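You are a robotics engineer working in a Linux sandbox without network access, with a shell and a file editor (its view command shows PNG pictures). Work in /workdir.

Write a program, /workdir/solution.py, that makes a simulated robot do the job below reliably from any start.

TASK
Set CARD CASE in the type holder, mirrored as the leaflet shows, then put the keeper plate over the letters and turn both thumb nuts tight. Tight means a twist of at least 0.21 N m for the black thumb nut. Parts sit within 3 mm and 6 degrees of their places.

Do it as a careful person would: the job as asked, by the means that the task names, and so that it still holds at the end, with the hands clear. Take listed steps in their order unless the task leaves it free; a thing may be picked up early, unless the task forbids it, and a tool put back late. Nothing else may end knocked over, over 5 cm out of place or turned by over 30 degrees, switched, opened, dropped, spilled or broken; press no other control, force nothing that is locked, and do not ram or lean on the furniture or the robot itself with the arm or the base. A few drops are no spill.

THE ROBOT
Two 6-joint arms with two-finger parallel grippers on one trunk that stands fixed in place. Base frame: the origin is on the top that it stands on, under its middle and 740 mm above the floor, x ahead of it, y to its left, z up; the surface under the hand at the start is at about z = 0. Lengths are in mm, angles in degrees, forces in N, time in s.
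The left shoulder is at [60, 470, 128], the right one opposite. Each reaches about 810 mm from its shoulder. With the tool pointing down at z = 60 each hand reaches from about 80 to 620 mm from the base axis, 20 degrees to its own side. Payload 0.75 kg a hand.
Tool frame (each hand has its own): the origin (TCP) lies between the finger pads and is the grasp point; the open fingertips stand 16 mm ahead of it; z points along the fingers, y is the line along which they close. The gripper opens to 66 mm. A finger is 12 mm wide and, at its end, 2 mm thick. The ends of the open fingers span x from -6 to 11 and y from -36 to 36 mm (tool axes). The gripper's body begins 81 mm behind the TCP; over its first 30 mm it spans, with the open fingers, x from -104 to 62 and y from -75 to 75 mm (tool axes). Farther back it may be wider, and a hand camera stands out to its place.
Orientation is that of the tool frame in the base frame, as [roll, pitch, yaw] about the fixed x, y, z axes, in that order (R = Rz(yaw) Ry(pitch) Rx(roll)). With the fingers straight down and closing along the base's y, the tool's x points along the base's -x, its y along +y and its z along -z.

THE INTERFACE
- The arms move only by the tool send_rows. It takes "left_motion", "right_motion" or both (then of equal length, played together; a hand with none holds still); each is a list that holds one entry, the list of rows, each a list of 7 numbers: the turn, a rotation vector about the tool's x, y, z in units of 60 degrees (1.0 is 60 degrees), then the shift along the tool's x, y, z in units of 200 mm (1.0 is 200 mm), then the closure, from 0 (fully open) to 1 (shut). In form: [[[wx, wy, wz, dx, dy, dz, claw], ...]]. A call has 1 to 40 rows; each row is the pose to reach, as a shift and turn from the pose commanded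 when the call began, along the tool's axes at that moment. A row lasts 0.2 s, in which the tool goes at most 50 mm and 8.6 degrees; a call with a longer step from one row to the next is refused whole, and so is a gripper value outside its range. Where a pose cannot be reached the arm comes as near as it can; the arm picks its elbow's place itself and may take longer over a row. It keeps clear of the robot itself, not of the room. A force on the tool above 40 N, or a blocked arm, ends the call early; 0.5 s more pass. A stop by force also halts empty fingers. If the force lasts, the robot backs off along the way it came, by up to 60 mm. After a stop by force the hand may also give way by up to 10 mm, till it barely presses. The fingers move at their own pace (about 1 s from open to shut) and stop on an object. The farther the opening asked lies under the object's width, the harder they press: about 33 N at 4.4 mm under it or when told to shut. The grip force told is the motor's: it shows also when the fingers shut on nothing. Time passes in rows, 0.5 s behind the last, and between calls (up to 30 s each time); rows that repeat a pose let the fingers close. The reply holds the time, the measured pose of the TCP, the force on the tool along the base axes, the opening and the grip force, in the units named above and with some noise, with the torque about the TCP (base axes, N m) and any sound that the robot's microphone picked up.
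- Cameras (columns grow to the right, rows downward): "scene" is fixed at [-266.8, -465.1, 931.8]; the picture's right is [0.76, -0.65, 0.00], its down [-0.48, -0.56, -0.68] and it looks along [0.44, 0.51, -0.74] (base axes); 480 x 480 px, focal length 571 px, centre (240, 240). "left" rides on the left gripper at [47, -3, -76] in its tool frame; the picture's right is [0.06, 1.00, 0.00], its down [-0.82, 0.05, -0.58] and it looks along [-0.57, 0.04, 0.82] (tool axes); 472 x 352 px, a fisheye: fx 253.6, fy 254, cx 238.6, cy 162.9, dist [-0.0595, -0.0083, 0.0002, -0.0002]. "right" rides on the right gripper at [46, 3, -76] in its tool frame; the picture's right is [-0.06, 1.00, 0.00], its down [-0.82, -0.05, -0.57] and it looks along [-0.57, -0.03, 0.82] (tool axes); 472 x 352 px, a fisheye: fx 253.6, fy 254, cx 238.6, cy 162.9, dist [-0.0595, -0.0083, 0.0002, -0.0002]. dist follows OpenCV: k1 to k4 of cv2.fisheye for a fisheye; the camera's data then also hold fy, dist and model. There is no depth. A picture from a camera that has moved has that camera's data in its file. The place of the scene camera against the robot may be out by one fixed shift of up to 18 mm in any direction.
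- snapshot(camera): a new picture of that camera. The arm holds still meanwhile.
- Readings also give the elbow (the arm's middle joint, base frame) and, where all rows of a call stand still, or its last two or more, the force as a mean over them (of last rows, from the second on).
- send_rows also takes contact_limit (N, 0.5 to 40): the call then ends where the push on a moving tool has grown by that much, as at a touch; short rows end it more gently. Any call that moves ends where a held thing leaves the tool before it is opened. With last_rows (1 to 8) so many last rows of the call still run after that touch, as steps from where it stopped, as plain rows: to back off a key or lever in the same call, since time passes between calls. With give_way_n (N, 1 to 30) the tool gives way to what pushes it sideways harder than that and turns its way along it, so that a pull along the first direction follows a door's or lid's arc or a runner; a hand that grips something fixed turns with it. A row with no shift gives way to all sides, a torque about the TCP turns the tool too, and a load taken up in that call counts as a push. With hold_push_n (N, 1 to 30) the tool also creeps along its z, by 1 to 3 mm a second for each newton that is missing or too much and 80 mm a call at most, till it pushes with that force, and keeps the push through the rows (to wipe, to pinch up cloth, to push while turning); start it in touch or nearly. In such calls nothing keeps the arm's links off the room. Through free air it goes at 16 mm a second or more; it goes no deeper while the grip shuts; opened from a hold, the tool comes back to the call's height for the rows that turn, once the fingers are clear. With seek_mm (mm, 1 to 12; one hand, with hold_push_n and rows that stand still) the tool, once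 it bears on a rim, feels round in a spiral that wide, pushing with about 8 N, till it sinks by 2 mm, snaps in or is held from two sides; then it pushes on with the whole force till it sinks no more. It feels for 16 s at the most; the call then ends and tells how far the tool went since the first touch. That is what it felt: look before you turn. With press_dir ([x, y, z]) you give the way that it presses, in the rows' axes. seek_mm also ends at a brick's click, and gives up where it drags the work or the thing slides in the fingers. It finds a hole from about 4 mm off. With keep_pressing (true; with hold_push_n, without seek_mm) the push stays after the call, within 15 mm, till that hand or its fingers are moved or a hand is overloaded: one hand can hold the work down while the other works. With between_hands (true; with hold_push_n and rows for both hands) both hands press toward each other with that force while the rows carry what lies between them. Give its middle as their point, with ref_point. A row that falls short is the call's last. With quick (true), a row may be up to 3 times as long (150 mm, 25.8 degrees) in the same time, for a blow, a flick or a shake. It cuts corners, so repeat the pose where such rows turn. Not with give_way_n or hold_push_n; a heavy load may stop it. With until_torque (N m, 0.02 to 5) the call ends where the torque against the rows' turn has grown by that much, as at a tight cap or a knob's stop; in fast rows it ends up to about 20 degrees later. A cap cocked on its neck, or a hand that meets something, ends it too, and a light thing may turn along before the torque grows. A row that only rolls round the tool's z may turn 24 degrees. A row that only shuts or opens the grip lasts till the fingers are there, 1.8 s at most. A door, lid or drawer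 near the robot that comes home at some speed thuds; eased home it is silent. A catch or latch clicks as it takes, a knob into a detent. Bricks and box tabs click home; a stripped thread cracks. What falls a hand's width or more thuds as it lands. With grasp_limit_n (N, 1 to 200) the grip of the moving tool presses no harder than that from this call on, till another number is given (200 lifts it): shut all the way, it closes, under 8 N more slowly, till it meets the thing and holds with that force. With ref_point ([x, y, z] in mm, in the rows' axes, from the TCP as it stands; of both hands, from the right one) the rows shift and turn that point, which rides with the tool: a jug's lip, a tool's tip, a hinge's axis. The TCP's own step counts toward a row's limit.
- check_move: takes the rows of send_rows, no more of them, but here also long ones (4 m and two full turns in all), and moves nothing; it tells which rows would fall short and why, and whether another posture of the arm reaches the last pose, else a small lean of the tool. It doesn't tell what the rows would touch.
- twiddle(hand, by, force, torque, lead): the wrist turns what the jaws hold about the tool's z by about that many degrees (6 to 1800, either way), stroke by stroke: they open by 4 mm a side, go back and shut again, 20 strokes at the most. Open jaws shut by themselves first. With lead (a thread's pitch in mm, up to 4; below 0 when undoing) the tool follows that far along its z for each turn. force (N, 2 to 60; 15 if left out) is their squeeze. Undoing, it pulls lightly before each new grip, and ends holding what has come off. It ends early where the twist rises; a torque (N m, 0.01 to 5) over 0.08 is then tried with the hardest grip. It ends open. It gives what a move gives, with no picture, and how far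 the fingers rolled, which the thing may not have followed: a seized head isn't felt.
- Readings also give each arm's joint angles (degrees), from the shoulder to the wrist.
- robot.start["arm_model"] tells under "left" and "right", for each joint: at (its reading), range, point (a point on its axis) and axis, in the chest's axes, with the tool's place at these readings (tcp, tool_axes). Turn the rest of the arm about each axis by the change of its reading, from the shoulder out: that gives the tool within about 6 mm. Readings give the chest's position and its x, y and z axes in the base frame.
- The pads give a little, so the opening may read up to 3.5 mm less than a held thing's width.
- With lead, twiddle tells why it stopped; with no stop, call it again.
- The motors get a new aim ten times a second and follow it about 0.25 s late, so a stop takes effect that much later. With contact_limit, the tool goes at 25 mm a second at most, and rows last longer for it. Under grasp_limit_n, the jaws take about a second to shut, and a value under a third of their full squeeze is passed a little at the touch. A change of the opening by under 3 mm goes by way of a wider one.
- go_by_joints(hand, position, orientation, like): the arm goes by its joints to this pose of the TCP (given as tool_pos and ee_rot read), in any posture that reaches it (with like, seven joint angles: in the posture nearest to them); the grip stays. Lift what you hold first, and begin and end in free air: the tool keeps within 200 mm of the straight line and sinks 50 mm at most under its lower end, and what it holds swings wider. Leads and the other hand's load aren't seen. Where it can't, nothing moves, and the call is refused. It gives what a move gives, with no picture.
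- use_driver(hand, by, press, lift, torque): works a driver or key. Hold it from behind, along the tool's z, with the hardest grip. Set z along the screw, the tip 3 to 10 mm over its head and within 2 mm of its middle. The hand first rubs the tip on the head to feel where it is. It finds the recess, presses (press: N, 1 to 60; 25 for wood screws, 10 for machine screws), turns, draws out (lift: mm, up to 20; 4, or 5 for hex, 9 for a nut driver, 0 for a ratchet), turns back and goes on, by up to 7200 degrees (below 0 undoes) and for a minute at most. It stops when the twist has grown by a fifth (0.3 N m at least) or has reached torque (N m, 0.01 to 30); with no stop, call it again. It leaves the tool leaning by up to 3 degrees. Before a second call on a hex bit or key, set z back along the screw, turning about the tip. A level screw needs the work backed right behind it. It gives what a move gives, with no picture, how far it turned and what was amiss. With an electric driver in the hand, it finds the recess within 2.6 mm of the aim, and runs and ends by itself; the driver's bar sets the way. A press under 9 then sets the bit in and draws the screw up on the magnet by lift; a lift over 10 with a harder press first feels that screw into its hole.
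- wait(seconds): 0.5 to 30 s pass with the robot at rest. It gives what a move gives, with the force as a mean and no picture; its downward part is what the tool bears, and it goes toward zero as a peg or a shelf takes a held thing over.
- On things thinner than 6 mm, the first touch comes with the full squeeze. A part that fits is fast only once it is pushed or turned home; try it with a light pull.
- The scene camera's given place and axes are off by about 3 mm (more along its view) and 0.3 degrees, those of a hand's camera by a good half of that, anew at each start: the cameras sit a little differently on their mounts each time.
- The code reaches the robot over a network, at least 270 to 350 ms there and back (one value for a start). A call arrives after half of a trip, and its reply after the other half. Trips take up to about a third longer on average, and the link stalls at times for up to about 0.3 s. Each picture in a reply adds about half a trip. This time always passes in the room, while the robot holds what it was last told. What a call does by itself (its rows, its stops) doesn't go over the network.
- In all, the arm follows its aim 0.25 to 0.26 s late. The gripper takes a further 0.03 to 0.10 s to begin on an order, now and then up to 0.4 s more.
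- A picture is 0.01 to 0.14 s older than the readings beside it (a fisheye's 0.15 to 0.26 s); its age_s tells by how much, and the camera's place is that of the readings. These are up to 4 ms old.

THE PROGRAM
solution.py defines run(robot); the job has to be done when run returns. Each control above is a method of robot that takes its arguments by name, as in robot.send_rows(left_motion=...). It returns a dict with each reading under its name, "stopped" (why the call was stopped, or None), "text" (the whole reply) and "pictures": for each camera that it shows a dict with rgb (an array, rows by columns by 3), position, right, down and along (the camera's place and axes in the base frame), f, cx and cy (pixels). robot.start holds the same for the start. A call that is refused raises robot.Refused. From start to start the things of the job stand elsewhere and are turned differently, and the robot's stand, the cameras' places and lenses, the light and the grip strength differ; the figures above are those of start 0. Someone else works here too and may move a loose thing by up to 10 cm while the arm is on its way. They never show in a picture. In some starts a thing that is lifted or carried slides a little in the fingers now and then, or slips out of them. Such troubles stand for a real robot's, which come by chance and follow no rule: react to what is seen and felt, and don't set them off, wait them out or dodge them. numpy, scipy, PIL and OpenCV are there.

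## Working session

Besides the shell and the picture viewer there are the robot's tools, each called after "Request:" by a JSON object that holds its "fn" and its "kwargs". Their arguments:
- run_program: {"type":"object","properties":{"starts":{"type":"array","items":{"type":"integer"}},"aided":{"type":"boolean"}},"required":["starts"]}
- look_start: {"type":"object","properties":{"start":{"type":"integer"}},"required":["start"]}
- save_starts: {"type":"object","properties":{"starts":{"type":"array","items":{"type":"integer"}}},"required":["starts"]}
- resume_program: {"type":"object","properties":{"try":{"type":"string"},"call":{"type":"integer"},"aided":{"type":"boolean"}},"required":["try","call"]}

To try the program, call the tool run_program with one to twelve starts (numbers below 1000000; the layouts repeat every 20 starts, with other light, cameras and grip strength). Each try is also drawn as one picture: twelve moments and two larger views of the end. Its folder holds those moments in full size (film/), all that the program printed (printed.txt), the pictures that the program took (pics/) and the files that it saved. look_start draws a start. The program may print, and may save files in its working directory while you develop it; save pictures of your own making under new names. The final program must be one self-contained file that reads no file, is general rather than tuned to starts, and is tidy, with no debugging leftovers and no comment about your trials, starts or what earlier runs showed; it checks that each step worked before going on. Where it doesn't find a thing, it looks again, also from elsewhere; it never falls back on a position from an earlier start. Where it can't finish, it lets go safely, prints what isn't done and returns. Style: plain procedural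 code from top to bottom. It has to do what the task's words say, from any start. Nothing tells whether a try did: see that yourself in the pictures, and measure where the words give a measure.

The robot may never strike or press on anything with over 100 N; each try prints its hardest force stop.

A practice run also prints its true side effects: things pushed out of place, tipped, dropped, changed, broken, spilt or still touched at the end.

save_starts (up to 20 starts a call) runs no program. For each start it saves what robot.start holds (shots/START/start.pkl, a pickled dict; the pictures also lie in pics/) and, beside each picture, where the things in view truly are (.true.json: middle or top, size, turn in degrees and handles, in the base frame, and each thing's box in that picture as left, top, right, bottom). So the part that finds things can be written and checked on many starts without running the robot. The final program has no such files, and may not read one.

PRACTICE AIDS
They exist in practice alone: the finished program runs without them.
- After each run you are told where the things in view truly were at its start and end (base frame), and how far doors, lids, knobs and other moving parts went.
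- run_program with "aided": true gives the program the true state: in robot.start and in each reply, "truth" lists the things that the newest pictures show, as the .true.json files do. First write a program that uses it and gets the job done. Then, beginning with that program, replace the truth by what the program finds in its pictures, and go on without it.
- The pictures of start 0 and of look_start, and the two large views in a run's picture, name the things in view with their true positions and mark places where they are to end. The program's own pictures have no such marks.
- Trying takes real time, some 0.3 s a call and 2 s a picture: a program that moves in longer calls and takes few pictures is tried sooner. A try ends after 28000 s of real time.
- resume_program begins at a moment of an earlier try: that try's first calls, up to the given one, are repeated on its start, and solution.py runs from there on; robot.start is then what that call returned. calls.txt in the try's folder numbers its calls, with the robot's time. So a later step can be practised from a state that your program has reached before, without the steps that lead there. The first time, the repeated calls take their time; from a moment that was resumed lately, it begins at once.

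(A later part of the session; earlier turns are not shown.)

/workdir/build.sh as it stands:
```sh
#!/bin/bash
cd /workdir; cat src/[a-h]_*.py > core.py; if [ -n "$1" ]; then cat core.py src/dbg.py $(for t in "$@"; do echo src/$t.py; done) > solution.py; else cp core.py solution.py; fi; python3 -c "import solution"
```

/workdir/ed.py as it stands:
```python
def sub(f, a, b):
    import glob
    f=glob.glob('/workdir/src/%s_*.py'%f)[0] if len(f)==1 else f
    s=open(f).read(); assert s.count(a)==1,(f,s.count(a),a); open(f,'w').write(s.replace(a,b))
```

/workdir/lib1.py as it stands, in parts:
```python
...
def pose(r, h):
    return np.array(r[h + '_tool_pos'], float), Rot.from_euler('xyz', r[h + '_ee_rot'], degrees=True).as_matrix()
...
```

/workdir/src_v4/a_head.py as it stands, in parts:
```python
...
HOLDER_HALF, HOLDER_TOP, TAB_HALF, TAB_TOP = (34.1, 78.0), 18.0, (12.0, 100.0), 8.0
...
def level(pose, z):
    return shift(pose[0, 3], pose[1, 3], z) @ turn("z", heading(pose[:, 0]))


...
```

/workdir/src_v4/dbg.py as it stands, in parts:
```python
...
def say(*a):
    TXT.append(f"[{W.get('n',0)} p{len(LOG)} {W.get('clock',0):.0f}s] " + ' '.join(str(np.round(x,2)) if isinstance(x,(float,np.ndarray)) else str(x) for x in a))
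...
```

```bash
cd /workdir && cat src/e_things.py
```

```text
# ---------------------------------------------------------------------------------------------
# Finding the things

def peer(world, spot, distance, tilts):
    """Yields pictures of a spot from one side after another, the best placed first."""
    for arm in by_nearness(world, shift(*spot)):
        for swing in (0, 90, -90, 45, -45, 135, -135):
            for tilt in tilts:
                pose = aimed_at(arm, spot, inward(arm, shift(*spot)) + swing, tilt, distance)
                if travel(world, arm, above(pose, max(0.0, 82 - pose[2, 3])), opening=WIDEST):
                    yield look(arm)
                    break


def match_glyph(view, guess, kinds, search, angles):
    """For each kind of letter: score, kind and pose of its best fit near the guess; the best first."""
    plan = plan_view(view, view["rgb"][..., 0], guess @ shift(z=FACE_TOP), search + 10, 0.5)
    fits = []
    for kind in kinds:
        pattern = cv2.GaussianBlur(stencil(GLYPH[kind], (WIDTH[kind] / 2, BODY_HALF), 0.5), (0, 0), 1.0)
        score, pose = match(plan, 0.5, pattern[1:-1, 2:-2], angles, cv2.TM_CCOEFF_NORMED)
        fits.append((score, kind, guess @ pose))
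    return sorted(fits, key=lambda fit: -fit[0])


def turned_away(view, pose, edges):
    """Which edge points belong to sides that the camera doesn't see."""
    return np.sum((edges[:, :3] - (inv(pose) @ camera(view))[:3, 3]) * edges[:, 6:], axis=1) > 0


def fit_letter(view, kind, guess, doubt):
    """Fits a block by its letter and by the rim of the side that faces the camera."""
    quarter = round(heading((inv(guess) @ camera(view))[:3, 3]) / 90)
    half = (WIDTH[kind] / 2, FOOT_HALF)
    out, across, top = half[quarter % 2], half[1 - quarter % 2], (half[0], BODY_HALF)[quarter % 2]
    side = [(out, y, 0, 0, 1, 0, 0, 0, -1) for y in np.linspace(-5.5, 5.5, 10)]
    side += [(top, y, BODY_TOP, 0, 1, 0, -1, 0, 0) for y in np.linspace(-5, 5, 10)]
    side += [(out, way * across, z, 0, 0, 1, 0, way, 0) for way in (1, -1) for z in np.linspace(2, 10, 6)]
    side = apply(turn("z", 90 * quarter), np.reshape(side, (-1, 3))).reshape(-1, 9)
    parts = [(outline(GLYPH[kind], FACE_TOP, 1.3), view["light"], None), (side, -view["bluish"], view["brass"])]
    seen, _, share = fit_edges(view, inv(camera(view)) @ guess, parts, doubt, (4, 3, 2.5, 2, 2))
    return camera(view) @ seen, share


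def spot_under(thing):
    return level(thing["pose"] @ shift(z=thing["middle"]), 0)


def read_letter(view, thing):
    """Reads the letter that stands near the thing's last known place. Returns whether there is one."""
    fits = match_glyph(view, spot_under(thing), GLYPH, 12, range(0, 360, 5))
    score, kind, pose = fits[0]
    say("read", thing["kind"], [(round(s, 2), k) for s, k, _ in fits[:2]], to_six(pose)[[0, 1, 5]])
    if score < 0.84 or score - fits[1][0] < 0.08 or thing["kind"] not in (None, kind):
        return False
    thing.update(make_thing("letter", fit_letter(view, kind, pose, (2, 2, 0.01, 0.01, 0.01, 5))[0], kind))
    return True


PLATE_EDGES = outline([box(*PLATE_HALF), box(8.4, 34, 15), box(8.4, 34, -15), ring(4.4, STUD_Y),
                       ring(4.4, -STUD_Y)], PLATE_THICK, 2.0)


def fit_plate(view, guess, search, doubt):
    layer = 2.0 * view["blue"] - view["clear"]
    plan = plan_view(view, layer, guess @ shift(z=PLATE_THICK), search + 95, 2.0)
    rough = guess @ match(plan, 2.0, 2 * stencil([box(*PLATE_HALF)], (44, 92), 2.0) - 1, range(-12, 13, 2))[1]
    parts = [(PLATE_EDGES, view["bluish"], view["blue"])]
    seen, _, share = max((fit_edges(view, inv(camera(view)) @ pose, parts, doubt, (12, 8, 5, 3, 2, 2))
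                          for pose in (guess, rough)), key=lambda fit: fit[2])
    return camera(view) @ seen, share


def fit_nut(view, guess, search, doubt):
    if search:
        layer = 2.0 * (view["black"] | view["grey"]) - view["clear"]
        plan = plan_view(view, layer, guess @ shift(z=NUT_TOP - 4), search + 20, 1.0)
        guess = guess @ match(plan, 1.0, 2 * stencil([ring(NUT_RADIUS + 1)], (20, 20), 1.0) - 1, [0])[1]
    edges = outline([ring(NUT_RADIUS - 0.15)], NUT_TOP, 1.4)
    edges[~turned_away(view, guess, edges), 2] = NUT_WAIST
    seen, _, share = fit_edges(view, inv(camera(view)) @ guess, [(edges, -view["vivid"], view["clear"])],
                               doubt, (8, 6, 4, 3, 3))
    return camera(view) @ seen, share


def read_nut(view, thing):
    """Finds the upright nut, an even face round a dark hole, near the thing's last known place."""
    pose, share = fit_nut(view, spot_under(thing), 15, (3, 3, 0.01, 0.01, 0.01, 0.01))
    face = cv2.GaussianBlur(1 - stencil([ring(3.6)], (8.5, 8.5), 0.5), (0, 0), 1.5)
    top = above(pose, NUT_TOP) @ turn("z", heading((inv(pose) @ camera(view))[:, 3]))
    score, hole = match(plan_view(view, view["light"], top, 13, 0.5), 0.5, face, [0], cv2.TM_CCOEFF_NORMED)
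    fan = np.array([[(x, y, 0) for x, y in ring(radius)[3:14]] for radius in np.arange(0, 11.6, 0.5)])
    shades = sample(view["light"], project(view, apply(inv(camera(view)) @ top @ hole, fan))).mean(axis=1)
    shades -= shades[:4].mean()
    say("read nut", share, score, float(shades[15:].min() / shades[11:14].mean()), pose[:2, 3])
    if share < 0.35 or score < 0.55 or shades[15:].min() < 0.8 * shades[11:14].mean():
        return False
    thing["pose"] = pose
    return True


def read_upright(view, thing):
    return read_letter(view, thing) if thing["sort"] == "letter" else read_nut(view, thing)


def evidence(view, sort):
    """For each pixel: 1 where it speaks for a letter block or for a nut, -1 where against."""
    if sort == "letter":
        return np.float32(view["brass"]) - (view["table"] | view["blue"] | view["grey"])
    return np.float32(view["dull"] * (view["clear"] & ~view["brass"] & ~(view["grey"] & (view["light"] > 105))))


def fit_shape(views, thing):
    """Finds from its silhouettes how a letter block or a nut lies, whichever side is up.

    Returns whether there is such a thing.
    """
    sort, down = thing["sort"], shift(z=-thing["middle"])
    sights = [(view, inv(camera(view)), evidence(view, sort)) for view in views]

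    def score(centre, shape):
        total = 0.0
        for view, back, layer in sights:
            mask = silhouette(view, back @ centre @ down, shape["parts"])
            x, y, width, height = cv2.boundingRect(mask)
            total += np.sum(mask[y:y + height, x:x + width] * layer[y:y + height, x:x + width])
        return total

    def climb(centre, shape, sizes):
        best = score(centre, shape)
        for size in sizes:
            for nudge in np.vstack([np.eye(6), -np.eye(6)]) * size * (1, 1, 1, 5, 5, 5):
                trial = score(centre @ from_six(nudge), shape)
                if trial > best:
                    best, centre = trial, centre @ from_six(nudge)
        return best, centre, shape

    grid = np.mgrid[-20:21:2, -20:21:2, 6:51:2].reshape(3, 1, -1).T + np.r_[thing["pose"][:2, 3], 0]
    votes = sum(sample(cv2.GaussianBlur(layer, (0, 0), 9), project(view, apply(back, grid)))
                for view, back, layer in sights)
    middle = shift(*grid[votes.argmax(), 0])
    fits = [climb(middle @ turn("z", yaw) @ turn(axis, tilt), thing, (2, 1.5))
            for axis, tilt in (("x", 0), ("x", 180), ("x", 90), ("y", 90), ("y", 45), ("x", 135))
            for yaw in range(0, 360, 30)]
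    fits = [climb(centre, make_thing(sort, None, width=width), (2, 1.5, 1, 1, 0.6, 0.6, 0.3, 0.3))
            for _, centre, _ in sorted(fits, key=lambda fit: -fit[0])[:8] for width in (13.4, 15.4, 17.2)]
    best, centre, shape = max(fits, key=lambda fit: fit[0] * (1 + 0.04 * fit[1][:2, 2] @ thing["pose"][:2, 2]))
    masks = [silhouette(view, back @ centre @ down, shape["parts"]) for view, back, _ in sights]
    spill = [np.mean(layer[abs(ndimage.distance_transform_edt(mask == 0) - 5) < 2.5] > 0)
             for mask, (_, _, layer) in zip(masks, sights)]
    thing.update(shape, pose=centre @ down)
    say("shape", sort, centre[:3, 3], "lean", lean(centre), centre[:3, 2], shape["width"], best / np.sum(masks), np.array(spill), [(round(f[0] / best, 3), round(lean(f[1]))) for f in sorted(fits, key=lambda fit: -fit[0]) if f[1][:3, 2] @ centre[:3, 2] < 0.8][:1])
    if sort == "nut":
        rest_nut(views, thing)
    elif lean(centre) < 15 and thing["pose"][2, 3] < 3:
        thing["pose"] = spot_under(thing)
    return best > 0.35 * np.sum(masks) and np.median(spill) < 0.3


def rest_nut(views, thing):
    """Takes a nut's rough pose to the nearest in which it can rest: upright, upside down or on its rim."""
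    centre = thing["pose"] @ shift(z=thing["middle"])
    flat, on_table = abs(centre[2, 2]) > 0.55, centre[2, 3] < 18
    if on_table:
        height, tilt = (thing["middle"], 180) if flat else (NUT_RADIUS, 90)
        centre = shift(*centre[:2, 3], height) @ turn("z", heading(centre[:, 2])) @ turn("y", tilt)
    elif flat:
        centre = level(centre, centre[2, 3])
    thing["pose"] = centre @ shift(z=-thing["middle"])
    for view in views:
        if on_table and read_nut(view, thing):
            break


def locate(view, thing):
    """Brings the pose of a thing at rest up to date. Returns whether it is still about there."""
    if thing["sort"] == "plate":
        pose, share = max((fit_plate(view, above(thing["pose"], z), 25, (4, 4, 6, 4, 4, 3))
                           for z in (0, -14, 14)), key=lambda fit: fit[1])
        say("locate", thing["sort"], share, to_six(inv(thing["pose"]) @ pose))
        if share > 0.35:
            thing["pose"] = level(pose, pose[2, 3]) if lean(pose) < 2.5 else pose
        return share > 0.35
    if on_its_foot(thing):
        return read_upright(view, thing)
    mask = silhouette(view, inv(camera(view)) @ thing["pose"], thing["parts"])
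    return np.sum(mask * evidence(view, thing["sort"])) > 0.2 * np.sum(mask * view["clear"])


def on_its_foot(thing):
    """Whether the thing stands upright on the table itself."""
    return lean(thing["pose"]) < 1 and abs(thing["pose"][2, 3]) < 1


def in_hand(view, thing, held):
    """The pose in the tool's axes of the thing between the fingers, or None if it isn't seen there."""
    hand = camera(view) @ inv(view["arm"]["mount"])
    slides = np.where(abs(held[1, :3]) > 0.7, 0.0, 1.0)
    if thing["sort"] == "letter":
        score, _, guess = match_glyph(view, hand @ held, thing["kind"], 8, [0])[0]
        pose, share = fit_letter(view, thing["kind"], guess, np.r_[0.5 + 2 * slides, 6 - 5.8 * slides])
        good = score > 0.5 and share > 0.45
    elif thing["sort"] == "plate":
        pose, share = fit_plate(view, hand @ held, 15, np.r_[1 + 3 * slides, 5 - 4 * slides])
        good = share > 0.2
    else:
        guess = shift(*(hand @ held)[:3, 3]) @ turn("z", heading(hand[:, 1]))
        pose, share = fit_nut(view, guess, 0, (1, 2.3, 2.3, 0.01, 0.01, 0.01))
        good = share > 0.2
    say("in hand", thing["sort"], share, (inv(hand) @ pose - held)[:3, 3], lean(pose), (inv(hand) @ pose)[:3, 3], view["width"])
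    return inv(hand) @ pose if good else None


def examine(world, thing):
    """Finds out from close by what the thing is and how it lies. Returns whether it is there."""
    spot, others = apply(thing["pose"], (0, 0, thing["middle"])), standing(world, thing)
    if thing["sort"] == "plate":
        there = any(locate(view, thing) for view in islice(peer(world, spot, 220, (20, 0, -20)), 3))
    else:
        views = islice(peer(world, spot, 165, (20, 0, -20) if thing["sort"] == "letter" else (5, -10, -25)), 2)
        there = gap(others, np.r_[spot[:2], 15]) > 4 and any(read_upright(view, thing) for view in views)
        if not there:
            views = [without(view, others) for view in islice(peer(world, spot, 175, (-10, 5, 20, -25)), 3)]
            there = len(views) > 1 and fit_shape(views, thing)
    thing["sure"] = there
    return there


def likeness(views, sort, z):
    """For each place on the table: how much it looks like a letter block or a nut at that height."""
    layer = mosaic(views, "brass", z) if sort == "letter" else mosaic(views, "black", z)
    if sort == "nut" and z < HOLDER_TOP:
        layer += mosaic(views, "grey", z)
    rim = stencil([ring(28), ring(21)], (32, 32), TABLE_STEP)
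    rim /= rim.sum()
    stands_out = z > HOLDER_TOP or cv2.filter2D(mosaic(views, "table", z), -1, rim) > 0.25
    return stands_out * (cv2.GaussianBlur(layer, (0, 0), 5.5 / TABLE_STEP) - cv2.filter2D(layer, -1, rim))


def unknown_things(world, views):
    """Rough places of what looks like a letter block or a nut and isn't accounted for."""
    found, known = [], standing(world)
    views = [without(view, known) for view in views]
    flat = [thing for thing in known if thing["sort"] in ("holder", "plate")]
    for sort, z in (("letter", 12), ("nut", 9), ("letter", 30), ("nut", 34)):
        scores = likeness(views, sort, z)
        peaks = np.argwhere((scores == ndimage.maximum_filter(scores, 11)) & (scores > 0.45))
        for row, column in sorted(peaks.tolist(), key=lambda at: -scores[at[0], at[1]]):
            pose = TABLE @ shift(column * TABLE_STEP - TABLE_HALF, row * TABLE_STEP - TABLE_HALF)
            (x, y), (behind, aside, _) = pose[:2, 3], apply(inv(world["leaflet"]), pose[:3, 3])
            if (x > -35 and abs(y) < 560 and np.hypot(x, y) > 55 and apart(pose, world["holder"]) < 600
                    and behind < (LEAFLET_DEPTH if abs(aside) > LEAFLET_HALF_WIDTH + 15 else 0)
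                    and (gap(flat, (x, y, 15)) < 8) == (z > HOLDER_TOP)
                    and all(norm(arm["shoulder"][:2] - (x, y)) > 108 for arm in world["arms"])
                    and all(apart(pose, other["pose"]) > 16 for other in found)):
                found.append(make_thing(sort, pose))
                found[-1]["pose"] = above(pose, z - found[-1]["middle"])
    return found


def still_there(views, thing):
    """Whether the pictures of the table show the thing where it was last seen."""
    shares = []
    for view in views:
        mask = silhouette(view, inv(camera(view)) @ thing["pose"], thing["parts"]) & view["clear"]
        if mask.sum() > 80:
            shares.append(view["table"][mask > 0].mean())
    return bool(shares) and np.median(shares) < 0.25


def take_stock(world, views):
    """Brings the list of loose things up to date; what is new or has moved is examined."""
    world["loose"] = [thing for thing in world["loose"] if thing["sure"] and still_there(views, thing)]
    if not any(thing["sort"] == "plate" for thing in standing(world)):
        plan, pattern = mosaic(views, "blue", REST_TOP), stencil([box(*PLATE_HALF)], (44, 92), TABLE_STEP)
        pose = TABLE @ match(plan, TABLE_STEP, 2 * pattern - 1, range(-90, 90, 4))[1]
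        plate = make_thing("plate", above(pose, REST_TOP))
        if examine(world, plate):
            world["loose"].append(plate)
            if len(world["fixed"]) == 1:
                world["fixed"].append(make_thing("rest", level(plate["pose"], 0)))
    for thing in sorted(unknown_things(world, views), key=lambda thing: thing["pose"][1, 3]):
        if examine(world, thing) and gap(world["loose"], apply(thing["pose"], (0, 0, thing["middle"]))) > 0:
            world["loose"].append(thing)
    say([(t["kind"] or t["sort"], *t["pose"][:3, 3].round().astype(int).tolist(), round(lean(t["pose"]))) for t in world["loose"]])
```

```bash
cd /workdir && cat src/f_handle.py src/h_run.py src/dbg.py src/full.py
```

```text
# ---------------------------------------------------------------------------------------------
# Handling

HOVER = 58.0


def grip_at(z, yaw, tilt, width, back=0.0):
    """A grip: the tool's pose in the thing's axes, with the fingertips at height z, and the width held."""
    pose = turn("z", yaw) @ shift(back, 0, z) @ downward(0, tilt) @ shift(*-FINGERTIP)
    return {"pose": pose, "width": width}


def setting_grips(thing, arm):
    """Across the body, the camera on the arm's side of the row, no finger over the neighbour."""
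    back = max(0.0, 7.5 - thing["width"] / 2)
    return [grip_at(16.0, 90 + 90 * arm["side"], tilt, 2 * BODY_HALF, back) for tilt in (-10, -4)]


def nut_grips(thing, arm, tilts=(0,)):
    facing = inward(arm, thing["pose"]) - heading(thing["pose"][:, 0])
    return [grip_at(NUT_WAIST - 1, facing + swing, tilt, 2 * NUT_RADIUS, 0.0 if tilt else FINGERTIP[0])
            for tilt in tilts for swing in (0, 45, -45, 90, -90, 135, -135)]


def plate_grips(backs):
    return [grip_at(2.5, yaw, tilt, 2 * PLATE_HALF[0], back)
            for back in backs for tilt in (-10, -20, 0, 10, -30, 20) for yaw in (90, -90)]


def fallen_grips(thing, tilts):
    """Grips about the middle of a letter block or a nut that lies anyhow."""
    pose, grips = thing["pose"], []
    if thing["sort"] == "letter":
        height, across = (21.0, BODY_HALF) if lean(pose) < 40 else (10.0, FOOT_HALF)
        axes = [(pose[:3, 1], 2 * across), (pose[:3, 0], thing["width"])]
    else:
        height, swings = 10.0, (90,) if 20 < lean(pose) < 160 else (90, 0, 45, 135)
        axes = [(turn("z", heading(pose[:, 2]) + swing)[:3, 0], 2 * NUT_RADIUS) for swing in swings]
    for tilt in tilts:
        for closing, width in ((way * axis, width) for axis, width in axes for way in (1, -1)):
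            if abs(closing[2]) < 0.72:
                hand = shift(*apply(pose, (0, 0, height))) @ turn("z", heading(closing) + 90)
                hand = hand @ turn("x", -np.degrees(np.arcsin(closing[2]))) @ downward(0, tilt)
                hand = hand @ shift(*(0, 0, 3.5) - FINGERTIP)
                hand = above(hand, max(0.0, lowest(thing, pose) + 1.8 - apply(hand, FINGER[:4])[:, 2].min()))
                grips.append({"pose": inv(pose) @ hand, "width": width})
    return grips


def carrying_grips(thing, arm):
    if thing["sort"] == "plate":
        return plate_grips((0, 30, -30, 50, -50))
    if not on_its_foot(thing):
        return fallen_grips(thing, (0, -15, 15, -30))
    if thing["sort"] == "nut":
        return nut_grips(thing, arm, (0, -15, 12, -28))
    spans = (2 * BODY_HALF, thing["width"])
    return [grip_at(16.0 + abs(tilt) / 20, 90 * k, tilt, spans[k % 2])
            for tilt in (0, -12, 12, -25, 22, -38) for k in (0, 2, 1, 3)]


def lowest(thing, pose):
    return apply(pose, np.vstack(thing["parts"]))[:, 2].min()


def grounded(thing, pose):
    """The pose, shifted so that the thing touches the table under the origin."""
    pose = shift(*-apply(pose, (0, 0, thing["middle"]))) @ pose
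    return above(pose, -lowest(thing, pose))


def opening_for(world, thing, grip):
    """How wide the fingers can open round the thing without meeting another; None if there's no room."""
    for opening in (min(WIDEST, grip["width"] + 12), grip["width"] + 6):
        finger = FINGER + (0, opening / 2, 0)
        points = apply(thing["pose"] @ grip["pose"], np.vstack([finger, finger * (1, -1, 1)]))
        if gap(standing(world, thing), points).min() > 1.5:
            return opening
    return None


def check_load(arm, view=None):
    """Measures how the thing lies in the fingers now, and returns that."""
    load = arm["load"]
    held = in_hand(view or look(arm), load["thing"], load["held"]) if load["upright"] else load["held"]
    if held is None or arm["width"] < 8:
        raise Setback(f"the {load['thing']['sort']} is not in the fingers as it should be")
    load["held"] = held
    return held


def pick(world, arm, thing, grips):
    """Lifts the thing with the first grip that the arm can take. Returns whether there was one."""
    for grip in grips:
        goal, opening = thing["pose"] @ grip["pose"], opening_for(world, thing, grip)
        if opening and travel(world, arm, above(goal, HOVER), [goal], opening):
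            thing["sure"] = locate(look(arm), thing)
            if not thing["sure"]:
                raise Setback(f"the {thing['sort']} is not where it was")
            goal = thing["pose"] @ grip["pose"]
            if allowed(arm, around(goal, 3)):
                break
    else:
        return False
    thing["sure"], upright = False, thing["sort"] == "plate" or on_its_foot(thing)
    glide(arm, above(goal, 35), above(goal, 18))
    settle(arm, above(goal, 18), 2.0)
    glide(arm, goal, pace=6)
    settle(arm, goal)
    if upright and thing["sort"] == "nut":
        seen = in_hand(look(arm), thing, inv(tool(arm)) @ thing["pose"])
        if seen is not None:
            thing["pose"][:3, 3] += np.clip((tool(arm) @ seen - thing["pose"])[:3, 3], -4, 4)
            goal = thing["pose"] @ grip["pose"]
            settle(arm, goal, 1.5)
    set_fingers(arm, 0.0, grasp_limit_n=200)
    held = inv(grip["pose"])
    held[[0, 2], 3] = (inv(tool(arm)) @ thing["pose"])[[0, 2], 3]
    say("pick", arm["name"], thing["kind"] or thing["sort"], "width", arm["width"], grip["width"], "tilt", 180 - lean(goal), grip["pose"][:3, 3])
    if abs(arm["width"] + 1.1 - grip["width"]) > (2.0 if upright else 6.0):
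        raise Setback(f"the fingers missed the {thing['sort']}")
    arm["load"] = {"thing": thing, "held": held, "upright": upright}
    glide(arm, above(goal, HOVER + 5))
    return True


def let_go(arm, by=12.0):
    """Opens the fingers and draws the hand up."""
    set_fingers(arm, arm["width"] + by)
    arm["load"] = None
    glide(arm, above(tool(arm), 18), pace=5)
    glide(arm, above(tool(arm), HOVER - 18))


def free_place(world, thing, rest, holds):
    """A bare place for the thing, turned as rest but for its yaw, where each (arm, grip) has room."""
    rest = grounded(thing, rest)
    if not all(off_table(rest @ hold) for _, hold in holds):
        return None
    spots = np.array([(x, y, 10.0) for x in range(110, 460, 15) for y in range(-360, 361, 15)])
    gaps = gap(standing(world, thing), spots) - (95 if thing["sort"] == "plate" else 30)
    reaches = np.array([norm(spots[:, :2] - arm["shoulder"][:2], axis=1) for arm, _ in holds])
    costs = reaches.max(axis=0) / 10 - np.minimum(gaps, 20) + norm(spots - thing["pose"][:3, 3], axis=1) / 20
    fit = (gaps > 0) & (norm(spots, axis=1) > 160) & np.all((reaches > 250) & (reaches < 620), axis=0)
    for x, y, _ in spots[fit][np.argsort(costs[fit])][:150]:
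        places = [shift(x, y) @ turn("z", yaw) @ rest for yaw in range(0, 360, 30)]
        for place in sorted(places, key=lambda place: abs(joints(holds[-1][0], place @ holds[-1][1])[5])):
            if all(room(world, arm, above(place @ hold, height)) > 25
                   for arm, hold in holds for height in (HOVER + 20, 0)):
                return place
    return None


def put_down(world, arm, place):
    thing, upright = arm["load"]["thing"], arm["load"]["upright"]
    goal = place @ inv(arm["load"]["held"])
    if not travel(world, arm, above(goal, HOVER), [above(goal, 5)]):
        raise Setback("there is no way to the free place")
    goal = place @ inv(check_load(arm))
    glide(arm, above(goal, 6))
    glide(arm, above(goal, -1.5), pace=3, free=False)
    thing["pose"] = level(tool(arm) @ arm["load"]["held"] @ shift(z=thing["middle"]), 0)
    let_go(arm)
    thing["sure"] = upright
    if not upright and not examine(world, thing):
        raise Setback(f"the {thing['sort']} is not where it was put")


def move_aside(world, thing, rest, next_hold):
    """Carries the thing to a free place where it can then be taken by the given (arm, grip)."""
    for arm in by_nearness(world, thing["pose"]):
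        for grip in carrying_grips(thing, arm):
            if can_take(world, arm, thing, grip):
                place = free_place(world, thing, rest, [(arm, grip["pose"]), next_hold])
                if place is not None and pick(world, arm, thing, [grip]):
                    say("relay", arm["name"], to_six(place)[[0, 1, 5]])
                    return put_down(world, arm, place)
    thing["sure"] = False
    raise Setback(f"the {thing['sort']} is out of reach")


def can_take(world, arm, thing, grip):
    goal = thing["pose"] @ grip["pose"]
    return all(room(world, arm, above(goal, z)) > 10 for z in (0, HOVER)) and opening_for(world, thing, grip)


def fetch(world, thing, arm, grips_for):
    """Gets the thing into the hand, by way of a free place if the hand can't take it where it is."""
    for _ in range(3):
        if pick(world, arm, thing, grips_for(thing, arm)):
            return
        move_aside(world, thing, np.eye(4), (arm, grips_for(thing, arm)[0]["pose"]))
    raise Setback(f"the {thing['sort']} is out of reach")


def raisings(thing):
    """Yields grips on a fallen thing, each with the more upright pose to which the hand can turn it."""
    pose = thing["pose"]
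    for most in (84, 76, 70):
        swing = min(lean(pose), most)
        for grip in fallen_grips(thing, sorted(range(-52, 37, 4), key=lambda t: abs(abs(t + 8) - swing / 2))):
            closing = (pose @ grip["pose"])[:3, 1]
            for axis in (closing, -closing) if lean(pose) > 160 else (np.cross(pose[:3, 2], (0, 1e-9, 1)),):
                raised = grounded(thing, from_six(np.r_[0, 0, 0, swing * axis / norm(axis)]) @ pose)
                hand = raised @ grip["pose"]
                if off_table(pose @ grip["pose"]) and off_table(above(hand, -4)) and abs(hand[2, 1]) < 0.35:
                    yield grip, above(raised, max(0.0, 1.5 - apply(hand, FINGER[:4])[:, 2].min()))


def stand_up(world, thing):
    """Brings a letter block or a nut that has fallen back onto its foot, a quarter turn at a time."""
    for _ in range(6):
        ways = list(raisings(thing))
        if not ways:
            break
        for arm, (grip, raised) in product(by_nearness(world, thing["pose"]), ways):
            if can_take(world, arm, thing, grip):
                place = free_place(world, thing, raised, [(arm, grip["pose"])])
                if place is not None and pick(world, arm, thing, [grip]):
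                    say("raise", arm["name"], place[:3, 3], lean(place))
                    put_down(world, arm, place)
                    break
        else:
            move_aside(world, thing, thing["pose"], (by_nearness(world, thing["pose"])[0], ways[0][0]["pose"]))
        if on_its_foot(thing):
            return
    thing["sure"] = False
    raise Setback(f"a {thing['sort']} lies on its side")


def work_in(arm, goal, rim, push, wiggle=0.0):
    """Lowers the held thing past a rim that it meets so many mm above the goal.

    It is set down a little aside each time until it sinks; push is the height aimed at.
    """
    drift, highest = np.zeros(2), rim
    for aside in [(0, 0)] * 2 + ring(1.5)[::6] + [(0, 0)] + ring(3.0)[::4] + [(0, 0)]:
        spot = shift(*aside) @ goal
        glide(arm, above(spot, highest + 3), pace=6, free=False)
        settle(arm, above(spot, highest + 3), 0.8)
        glide(arm, shift(*-drift, push) @ spot, pace=2, free=False)
        drift = np.clip(drift + 0.4 * (tool(arm)[:2, 3] - spot[:2, 3]), -1.5, 1.5)
        for radius in (wiggle, 1.6 * wiggle, 0):
            height = tool(arm)[2, 3] - goal[2, 3]
            say("work in", np.array(aside), tool(arm)[:3, 3] - goal[:3, 3])
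            if height < highest - 2.4:
                return
            if not radius:
                break
            follow(arm, [shift(x, y, push) @ spot for x, y in ring(radius)[::2]], free=False)
        highest = np.clip(height, highest, rim + 1.5)
        glide(arm, above(tool(arm), 4), free=False)
    raise Setback(f"the {arm['load']['thing']['sort']} does not go down")


# ---------------------------------------------------------------------------------------------
# The job

def empty_hands(world):
    """Sets down whatever is held and takes both hands out of the way."""
    for arm in world["arms"]:
        if arm["load"]:
            set_fingers(arm, 0.0)
        if arm["width"] < 8:
            arm["load"] = None
        elif not arm["load"] and arm["opening"] < arm["width"] - 3:
            set_fingers(arm, arm["width"] + 9)
        if tool(arm)[2, 3] < 100:
            glide(arm, above(tool(arm), 110 - tool(arm)[2, 3]), free=False)
        if arm["load"]:
            thing, held = arm["load"]["thing"], arm["load"]["held"]
            rest, arm["load"]["upright"] = np.eye(4) if arm["load"]["upright"] else tool(arm) @ held, False
            place = free_place(world, thing, rest, [(arm, inv(held))])
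            put_down(world, arm, thing["pose"] if place is None else place)
    for arm in world["arms"]:
        if not arm["parked"]:
            park(world, arm)


def look_again(world):
    """Finds out anew what is in its place and where the rest lies."""
    empty_hands(world)
    views = [view for arm in world["arms"] for view in survey(arm)]
    plate, *nuts = world["seats"][-3:]
    for view in islice(peer(world, plate["pose"][:3, 3], 200, (15, 0, -15)), 1):
        plate["sure"] = plate["sure"] or plate_lies_flat(view, plate)
        for nut in nuts:
            nut["sure"] = nut["tight"] or (plate["sure"] and nut_height(view, nut) is not None)
    if not plate["sure"]:
        check_rows(world)
    take_stock(world, views)


def lacks_parts(world):
    needed = [name_of(seat) for seat in world["seats"] if not seat["sure"]]
    at_hand = [name_of(thing) for thing in world["loose"]]
    return sum(max(0, needed.count(name) - at_hand.count(name)) for name in set(needed)) > at_hand.count("letter")


def do_job(world):
    """Takes the steps that are still to be done."""
    for _ in LOOKOUTS[1:]:
        if lacks_parts(world):
            say("SETBACK lacks parts")
            look_again(world)
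    for thing in world["loose"]:
        if thing["sort"] != "plate" and not on_its_foot(thing):
            stand_up(world, thing)
    *letters, plate, first_nut, second_nut = world["seats"]
    for seat in letters:
        if not seat["sure"]:
            set_letter(world, seat)
        for _ in range(2):
            if seat["gap"] > 2.3:
                close_up(world, seat)
    if not plate["sure"]:
        check_rows(world)
        if not all(seat["sure"] for seat in letters):
            raise Setback("a letter has left its place")
        lay_plate(world, plate)
    for seat in (first_nut, second_nut):
        if not seat["sure"]:
            start_nut(world, seat)
        if not seat["tight"]:
            tighten_nut(world, seat)


def run(robot):
    world = {"arms": [make_arm(robot, "left", 1), make_arm(robot, "right", -1)],
             "fixed": [], "loose": [], "seats": []}
    W["world"] = world  # dbg
    reasons = []
    while len(reasons) < 20 and reasons[-5:] != reasons[-1:] * 5 or not reasons:
        try:
            if world["seats"]:
                look_again(world)
            else:
                views = get_ready(world)
                world["seats"] = plan_seats(world)
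                take_stock(world, views)
            do_job(world)
            break
        except (Setback, robot.Refused) as setback:
            say("SETBACK", setback)
            reasons.append(str(setback))
    else:
        missing = [name_of(seat) for seat in world["seats"] if not seat.get("tight", seat["sure"])]
        print(f"Not done: {', '.join(missing) or 'anything'}. Reason: {reasons[-1]}.")
    for _ in range(3):
        try:
            return empty_hands(world)
        except (Setback, robot.Refused) as setback:
            reasons.append(str(setback))
    print(f"The hands are not clear. Reason: {reasons[-1]}.")




# ---- development only ----
import pickle, time, traceback
np.set_printoptions(suppress=True, linewidth=200, precision=2)
LOG, TXT, W = [], [], {}
def say(*a):
    TXT.append(f"[{W.get('n',0)} p{len(LOG)} {W.get('clock',0):.0f}s] " + ' '.join(str(np.round(x,2)) if isinstance(x,(float,np.ndarray)) else str(x) for x in a))
class Spy:
    def __init__(s, r): s.r = r; s.start = r.start; s.Refused = r.Refused
    def __getattr__(s, k):
        def call(**kw):
            o = getattr(s.r, k)(**kw)
            W['n'] = W.get('n', 0) + 1; W['clock'] = o.get('clock', W.get('clock', 0))
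            if 'truth' in o and k == 'snapshot': W['truth'] = o['truth']
            odd = [q for q in o if 'out of reach' in q or 'short' in q]
            if o.get('stopped') or odd: say(k, 'STOP' if k != 'check_move' else 'short', o.get('stopped'), [(q, str(o[q])[:160]) for q in odd])
            return o
        return call
_look = look
def look(arm):
    v = _look(arm)
    v['n'] = len(LOG)
    LOG.append(dict({k: v[k] for k in ('rgb','position','right','down','along','f','fy','cx','cy','dist','width','read')},
                    arm={k: np.copy(arm[k]) if isinstance(arm[k], np.ndarray) else arm[k] for k in ('name','side','shoulder','offsets','mount','told_mount','finger_mount')},
                    truth=W.get('truth'), by=[f.name for f in traceback.extract_stack()[-5:-1]], holder_pose=W['world'].get('holder')))
    return v
def dump():
    w = W['world']
    for l in LOG: l['rgb'] = cv2.imencode('.png', l['rgb'])[1]
    arms = [{k: v for k, v in a.items() if k not in ('robot', 'reply', 'lookouts')} for a in w.get('arms', [])]
    pickle.dump(dict(log=LOG, arms=arms, world={k: w[k] for k in w if k in ('holder','leaflet','numbers','loose','fixed','seats')}, extra=W.get('extra')), open('log.pkl', 'wb'))
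    open('say.txt', 'w').write('\n'.join(TXT) + '\n')
_examine = examine
def examine(world, thing):
    ok = _examine(world, thing)
    if W.get('truth') and not thing['kind']:
        c = apply(thing['pose'], (0, 0, thing['middle']))
        t = min(W['truth'], key=lambda t: norm(np.array(t['centre']) - c))
        say('   examined', ok, 'TRUE', t['name'], t['centre'], t['yaw'], t['tilt'])
    return ok
_run = run
def run(robot):
    try:
        _run(Spy(robot))
    except Exception:
        say(traceback.format_exc()); print(TXT[-1][-150:])
    dump()
```

```bash
cd /workdir && cat src/g_job.py
```

```text
# ---------------------------------------------------------------------------------------------
# The letters

def plan_seats(world):
    """The places of all parts in the order of setting; each row is filled from its far end."""
    holder, side = world["holder"], by_nearness(world, world["holder"])[0]["side"]
    seats = []
    for word, x, half in zip(WORDS, SLOT_X, SLOT_HALF_LENGTH):
        filled = 0.2 - half
        for rank, kind in enumerate(word[::side]):
            pose = holder @ shift(x, side * (filled + WIDTH[kind] / 2), SLOT_FLOOR) @ turn("z", -90)
            seats.append({**make_thing("letter", pose, kind), "last": rank == len(word) - 1})
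            filled += WIDTH[kind]
    seats.append(make_thing("plate", above(holder, HOLDER_TOP)))
    for y in (STUD_Y, -STUD_Y):
        pose = shift(*apply(holder, (0, y, HOLDER_TOP + PLATE_THICK)))
        seats.append({**make_thing("nut", pose), "turned": 0.0, "tight": False})
    return seats


def part_for(world, arm, seat):
    """The loose thing for this seat that lies nearest to the arm."""
    things = [thing for thing in world["loose"] if (thing["sort"], thing["kind"]) == (seat["sort"], seat["kind"])]
    if not things:
        raise Setback(f"no {name_of(seat)} is to be seen")
    return min(things, key=lambda thing: norm(arm["shoulder"] - thing["pose"][:3, 3]))


def name_of(thing):
    return f"letter {thing['kind']}" if thing["kind"] else thing["sort"]


def mark_set(world, seat):
    seat["sure"], world["loose"] = True, [thing for thing in world["loose"] if thing["sure"]]


def as_seen(world, view, seat):
    """The seat's pose, going by where this picture shows the holder."""
    if not fit_holder(view, world["holder"], 0):
        return seat["pose"]
    top = camera(view) @ view["holder"][0] @ shift(z=HOLDER_TOP)
    pose = level(top, top[2, 3] - HOLDER_TOP) @ inv(world["holder"]) @ seat["pose"]
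    say("holder", view["share"], pose[:3, 3] - seat["pose"][:3, 3]) if norm(pose[:3, 3] - seat["pose"][:3, 3]) > 1 else 0
    return pose


def letter_offset(view, kind, pose):
    """How far along the slot the letter stands from the pose; None if it doesn't stand in the slot."""
    score, _, found = match_glyph(view, pose, kind, 10, [0])[0]
    along, across = (inv(pose) @ found)[:2, 3]
    say("seated?", kind, score, along, across)
    return abs(along) if score > 0.72 and abs(across) < 1.8 else None


def check_letter(world, views, seat):
    """Notes whether the pictures show the letter in its slot, and how far from its place."""
    gaps = [letter_offset(view, seat["kind"], as_seen(world, view, seat)) for view in views]
    seat["sure"] = None not in gaps
    seat["gap"] = min(gaps) if seat["sure"] else 0.0


def check_rows(world):
    """Looks from two sides which letters stand in their places."""
    views = list(islice(peer(world, apply(world["holder"], (0, 0, 30)), 170, (15, 0, -15)), 2))
    for seat in world["seats"]:
        if seat["sort"] == "letter" and views:
            check_letter(world, views, seat)


def push_home(world, arm, seat, home, back):
    """Slides the held block along the slot till it meets its neighbour, lets go and looks."""
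    along = -arm["side"] * seat["pose"][:2, 0]
    glide(arm, *(shift(*along * way, up) @ home for way, up in ((back, 2.5), (-3, 2.5), (-2, -0.5))),
          pace=2, free=False)
    let_go(arm, 8)
    check_letter(world, [look(arm)], seat)
    if not seat["sure"]:
        raise Setback("the letter does not stand in its place")


def close_up(world, seat):
    """Takes hold of a block that stands apart from its neighbour and slides it home."""
    arm = by_nearness(world, world["holder"])[0]
    home = seat["pose"] @ setting_grips(seat, arm)[0]["pose"]
    grip = shift(*-arm["side"] * seat["gap"] * seat["pose"][:2, 0]) @ home
    if not travel(world, arm, above(grip, HOVER), opening=2 * BODY_HALF + 8):
        raise Setback("there is no way to the holder")
    settle(arm, above(grip, 18))
    glide(arm, grip, pace=4)
    set_fingers(arm, 0.0)
    push_home(world, arm, seat, home, seat["gap"])


def set_letter(world, seat):
    """Lowers the block, leaning a little, onto the slot's rim, slides it across till it drops in,
    and closes it up to its neighbour."""
    arm, rim = by_nearness(world, world["holder"])[0], HOLDER_TOP - SLOT_FLOOR
    fetch(world, part_for(world, arm, seat), arm, setting_grips)
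    pose, held = seat["pose"], arm["load"]["held"]

    def at(across, back, up, tilt=3.5):
        return pose @ shift(-arm["side"] * back, across, up) @ turn("x", -tilt) @ inv(held)

    def height():
        say("  at", to_six(inv(pose) @ tool(arm) @ held)[[1, 0, 2, 3, 4, 5]] * (1, -arm["side"], 1, -1, 1, 1), np.array(arm["reply"][arm["name"] + "_wrist_force"]))
        return (inv(pose) @ tool(arm) @ held)[2, 3]

    if not travel(world, arm, at(-2, 5, 55)):
        raise Setback("there is no way to the holder")
    for attempt in range(4):
        glide(arm, at(-2, 5, 34))
        view = look(arm)
        pose, held = as_seen(world, view, seat), check_load(arm, view)
        settle(arm, at(-2, 5, 34), 2.0)
        glide(arm, at(-2, 5, rim + 3), pace=6)
        settle(arm, at(-2, 5, rim + 3), 1.2)
        back = -2 - attempt % 3 if seat["last"] else 5
        glide(arm, at(-2, back, rim + 2), at(-2, back, rim - 3), pace=2, free=False)
        for across in (3, 6, 9):
            if height() < rim - 4.5:
                break
            follow(arm, line(arm, at(across - 5, back, rim - 3), at(across, back, rim - 6), 1.2), free=False)
        glide(arm, at(0.5, back, 1, 1), pace=2, free=False)
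        if height() < 6:
            break
        glide(arm, above(tool(arm), 25))
    else:
        raise Setback("the letter does not go into the slot")
    push_home(world, arm, seat, at(0, 0, 0, 0), back)
    mark_set(world, seat)


# ---------------------------------------------------------------------------------------------
# The keeper plate

def lay_plate(world, seat):
    def ends(arm, hold):
        both = [seat["pose"] @ turn("z", yaw) for yaw in (0, 180)]
        both = [end for end in both if min(room(world, arm, above(end @ hold, z)) for z in (0, 70)) > 15]
        return sorted(both, key=lambda end: abs(joints(arm, end @ hold)[5]))

    def laying_grips(_, arm):
        return [grip for grip in plate_grips((0, 20, -20)) if ends(arm, grip["pose"])]

    plate = part_for(world, world["arms"][0], seat)
    arms = [arm for arm in by_nearness(world, plate["pose"]) if laying_grips(plate, arm)]
    if not arms:
        raise Setback("there is no way to the holder")
    arm, studs = arms[0], STUD_TOP - HOLDER_TOP
    fetch(world, plate, arm, laying_grips)
    hold = inv(arm["load"]["held"])
    for end, aside in product(ends(arm, hold), (45, -45) if seat["pose"][0, 3] < 200 else (-45, 45)):
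        if travel(world, arm, shift(aside, 0, 55) @ end @ hold, [end @ hold]):
            break
    else:
        raise Setback("there is no way to the holder")
    end = as_seen(world, look(arm), seat) @ inv(seat["pose"]) @ end
    glide(arm, above(end @ hold, 50), above(end @ hold, studs + 18))
    goal = end @ inv(check_load(arm))
    work_in(arm, goal, studs - 0.5, studs - 6, 3.0)
    for push, radius in ((8, 0), (6, 2), (-1, 0), (-1, 3), (-1, 4.5), (-1, 0)):
        if tool(arm)[2, 3] - goal[2, 3] > push + 3.5:
            glide(arm, above(goal, push), pace=2, free=False)
            follow(arm, [shift(x, y, push) @ goal for x, y in ring(radius)[::2 if radius else 32]], free=False)
            say("plate down", tool(arm)[:3, 3] - goal[:3, 3])
    if tool(arm)[2, 3] - goal[2, 3] > 5:
        raise Setback("the plate does not go down")
    let_go(arm)
    if not plate_lies_flat(look(arm), seat):
        raise Setback("the plate does not lie flat on the holder")
    mark_set(world, seat)


def plate_lies_flat(view, seat):
    pose, share = fit_plate(view, seat["pose"], 0, (2, 2, 4, 3, 3, 2))
    say("plate laid", share, to_six(inv(seat["pose"]) @ pose))
    return share > 0.3 and norm(pose[:3, 3] - seat["pose"][:3, 3]) < 3.5 and lean(pose) < 2.5


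# ---------------------------------------------------------------------------------------------
# The thumb nuts

def twist(arm):
    """The torque with which the last joint turns."""
    return abs(forward(arm, arm["read"])[:3, 2] @ arm["reply"][arm["name"] + "_torque"])


def roll(arm, to, pace=20.0, **options):
    """Turns the last joint alone to a reading. Returns whether it got there."""
    goal = np.r_[arm["aim"][:5], to]
    return send(arm, np.linspace(arm["aim"], goal, 2 + int(abs(to - arm["aim"][5]) / pace))[1:], **options)


def nut_height(view, seat):
    """How far above the plate a nut sits on the stud; None if there is none."""
    pose, share = max((fit_nut(view, above(seat["pose"], z), 0, (0.5, 0.5, 5, 0.01, 0.01, 0.01)) for z in (0, 6)),
                      key=lambda fit: fit[1])
    say("nut", share, pose[:3, 3] - seat["pose"][:3, 3])
    return pose[2, 3] - seat["pose"][2, 3] if share > 0.4 else None


def over_nut(arm, seat):
    """The tool's pose, rolled as it is now, with the fingertips beside the nut on its stud."""
    height = NUT_WAIST + 0.5 + FINGERTIP[2] + max(0.0, THREAD_LENGTH - seat["turned"] * PITCH / 360)
    q = joints(arm, above(seat["pose"], height) @ downward(0))
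    return forward(arm, np.r_[q[:5], arm["read"][5] + arm["offsets"][5]])


def roll_range(world, arm, seat):
    """The widest range of the last joint in which the hand can turn over the stud."""
    q, limits = joints(arm, over_nut(arm, seat)), []
    for way in (-1, 1):
        poses = [forward(arm, np.r_[q[:5], way * angle + arm["offsets"][5]]) for angle in range(0, 161, 10)]
        count = ([room(world, arm, pose) > 18 for pose in poses] + [False]).index(False)
        while count > 3 and not allowed(arm, poses[:count]):
            count -= 1
        limits.append(way * 10.0 * max(count - 2, 3))
    return limits


def release_nut(arm, seat, angle):
    """Opens the fingers, keeping them round the nut, and rolls back to the angle."""
    set_fingers(arm, 2 * NUT_RADIUS + 10)
    settle(arm, over_nut(arm, seat), 2.0)
    roll(arm, angle)


def take_hold(arm, seat, angle, squeeze):
    release_nut(arm, seat, angle)
    settle(arm, over_nut(arm, seat))
    set_fingers(arm, 2 * NUT_RADIUS - 10, grasp_limit_n=squeeze)
    say("hold", tool(arm)[:3, 3] - over_nut(arm, seat)[:3, 3], arm["width"], arm["reply"][arm["name"] + "_grasp_force"])
    if abs(arm["width"] + 1 - 2 * NUT_RADIUS) > 2.5:
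        raise Setback("the nut is not on the stud")


def stroke(arm, seat, low, high):
    """Turns the nut on by one stroke of the wrist, slowly near the plate. Returns whether it ran freely."""
    take_hold(arm, seat, low, 18)
    left = 360 * THREAD_LENGTH / PITCH - 60 - seat["turned"]
    angle, pace = (left, 20) if left > 30 else (190, 5)
    free = roll(arm, min(high, low + angle), pace, until_torque=0.14)
    seat["turned"] += arm["read"][5] - low
    say("stroke", low, high, seat["turned"], free, twist(arm), apart(tool(arm), seat["pose"]))
    return free and twist(arm) < 0.2 and apart(tool(arm), seat["pose"]) < 4


def wrench(arm, seat, angle):
    """Turns the nut on in small steps with the firmest grip. Returns the greatest twist that it took."""
    take_hold(arm, seat, angle, 200)
    twists = [0.0]
    while len(twists) < (14 if max(twists) > 0.06 else 4) and max(twists) < TIGHT + 0.12:
        if not roll(arm, arm["aim"][5] + 3) or apart(tool(arm), seat["pose"]) > 7:
            break
        twists.append(twist(arm) - WRIST_FRICTION)
    say("  twists", np.array(twists) + WRIST_FRICTION, apart(tool(arm), seat["pose"]))
    return max(twists)


def start_nut(world, seat):
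    """Sets a nut on the stud and turns it; it stays in the fingers till a pull shows that the thread has taken."""
    arm, tip = by_nearness(world, seat["pose"])[0], STUD_TOP - seat["pose"][2, 3]
    fetch(world, part_for(world, arm, seat), arm, nut_grips)
    upright = seat["pose"] @ downward(inward(arm, seat["pose"]))
    if not travel(world, arm, above(upright @ shift(*-check_load(arm)[:3, 3]), 40)):
        raise Setback("there is no way to the holder")
    low, high = roll_range(world, arm, seat)
    upright = upright @ turn("z", max(low, high - 240) + arm["offsets"][5])
    for _ in range(3):
        glide(arm, above(upright @ shift(*-arm["load"]["held"][:3, 3]), 24))
        work_in(arm, upright @ shift(*-check_load(arm)[:3, 3]), tip, tip - 7)
        begin = arm["read"][5]
        roll(arm, high, 12, until_torque=0.25)
        seat["turned"], start = arm["read"][5] - begin, tool(arm)
        follow(arm, line(arm, start, above(start, 8), 2), free=False)
        say("pull", tool(arm)[2, 3] - start[2, 3], arm["width"], seat["turned"], start[:3, 3] - seat["pose"][:3, 3])
        if arm["width"] < 2 * NUT_RADIUS - 4:
            raise Setback("the nut has left the fingers")
        if tool(arm)[2, 3] - start[2, 3] < 4.5:
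            arm["load"] = None
            return mark_set(world, seat)
        glide(arm, above(start, 14), pace=3, free=False)
    raise Setback("the nut does not take the thread")


def tighten_nut(world, seat):
    """Runs the nut down and tightens it. The margin asked over TIGHT shrinks while the fingers slip."""
    arm = by_nearness(world, seat["pose"])[0]
    if apart(tool(arm), seat["pose"]) > 10:
        hover = above(seat["pose"], 80) @ downward(inward(arm, seat["pose"]))
        if not travel(world, arm, hover, opening=2 * NUT_RADIUS + 10):
            raise Setback("there is no way to the holder")
        settle(arm, above(over_nut(arm, seat), 20))
        glide(arm, over_nut(arm, seat), pace=4)
    (low, high), twists = roll_range(world, arm, seat), []
    for _ in range(12 + int(2500 / (high - low))):
        if twists[-1:] > [0.15] or not stroke(arm, seat, low, high):
            twists.append(wrench(arm, seat, -10.0 - 11 * len(twists) % 20))
            seat["tight"] = max(twists) > TIGHT + 0.02 + 0.1 / len(twists)
            if seat["tight"]:
                break
    release_nut(arm, seat, 0.0)
    glide(arm, above(tool(arm), HOVER))
    if not seat["tight"] or (nut_height(look(arm), seat) or 0) > 4.5:
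        seat["tight"] = False
        raise Setback("the nut does not get tight on the plate")
```

```bash
cd /workdir && python3 - <<'E'
from ed import sub
sub('h','''        except (Setback, robot.Refused) as setback:
            say("SETBACK", setback)
''','''        except (Setback, robot.Refused, ValueError, cv2.error) as setback:
            say("SETBACK", setback, traceback.format_exc() if not isinstance(setback, Setback) else "")
''')
sub('g','''    pose = level(top, top[2, 3] - HOLDER_TOP) @ inv(world["holder"]) @ seat["pose"]
    say("holder", view["share"], pose[:3, 3] - seat["pose"][:3, 3]) if norm(pose[:3, 3] - seat["pose"][:3, 3]) > 1 else 0
    return pose
''','''    return level(top, top[2, 3] - HOLDER_TOP) @ inv(world["holder"]) @ seat["pose"]
''')
E
./build.sh full
```

```text
(no output)
```

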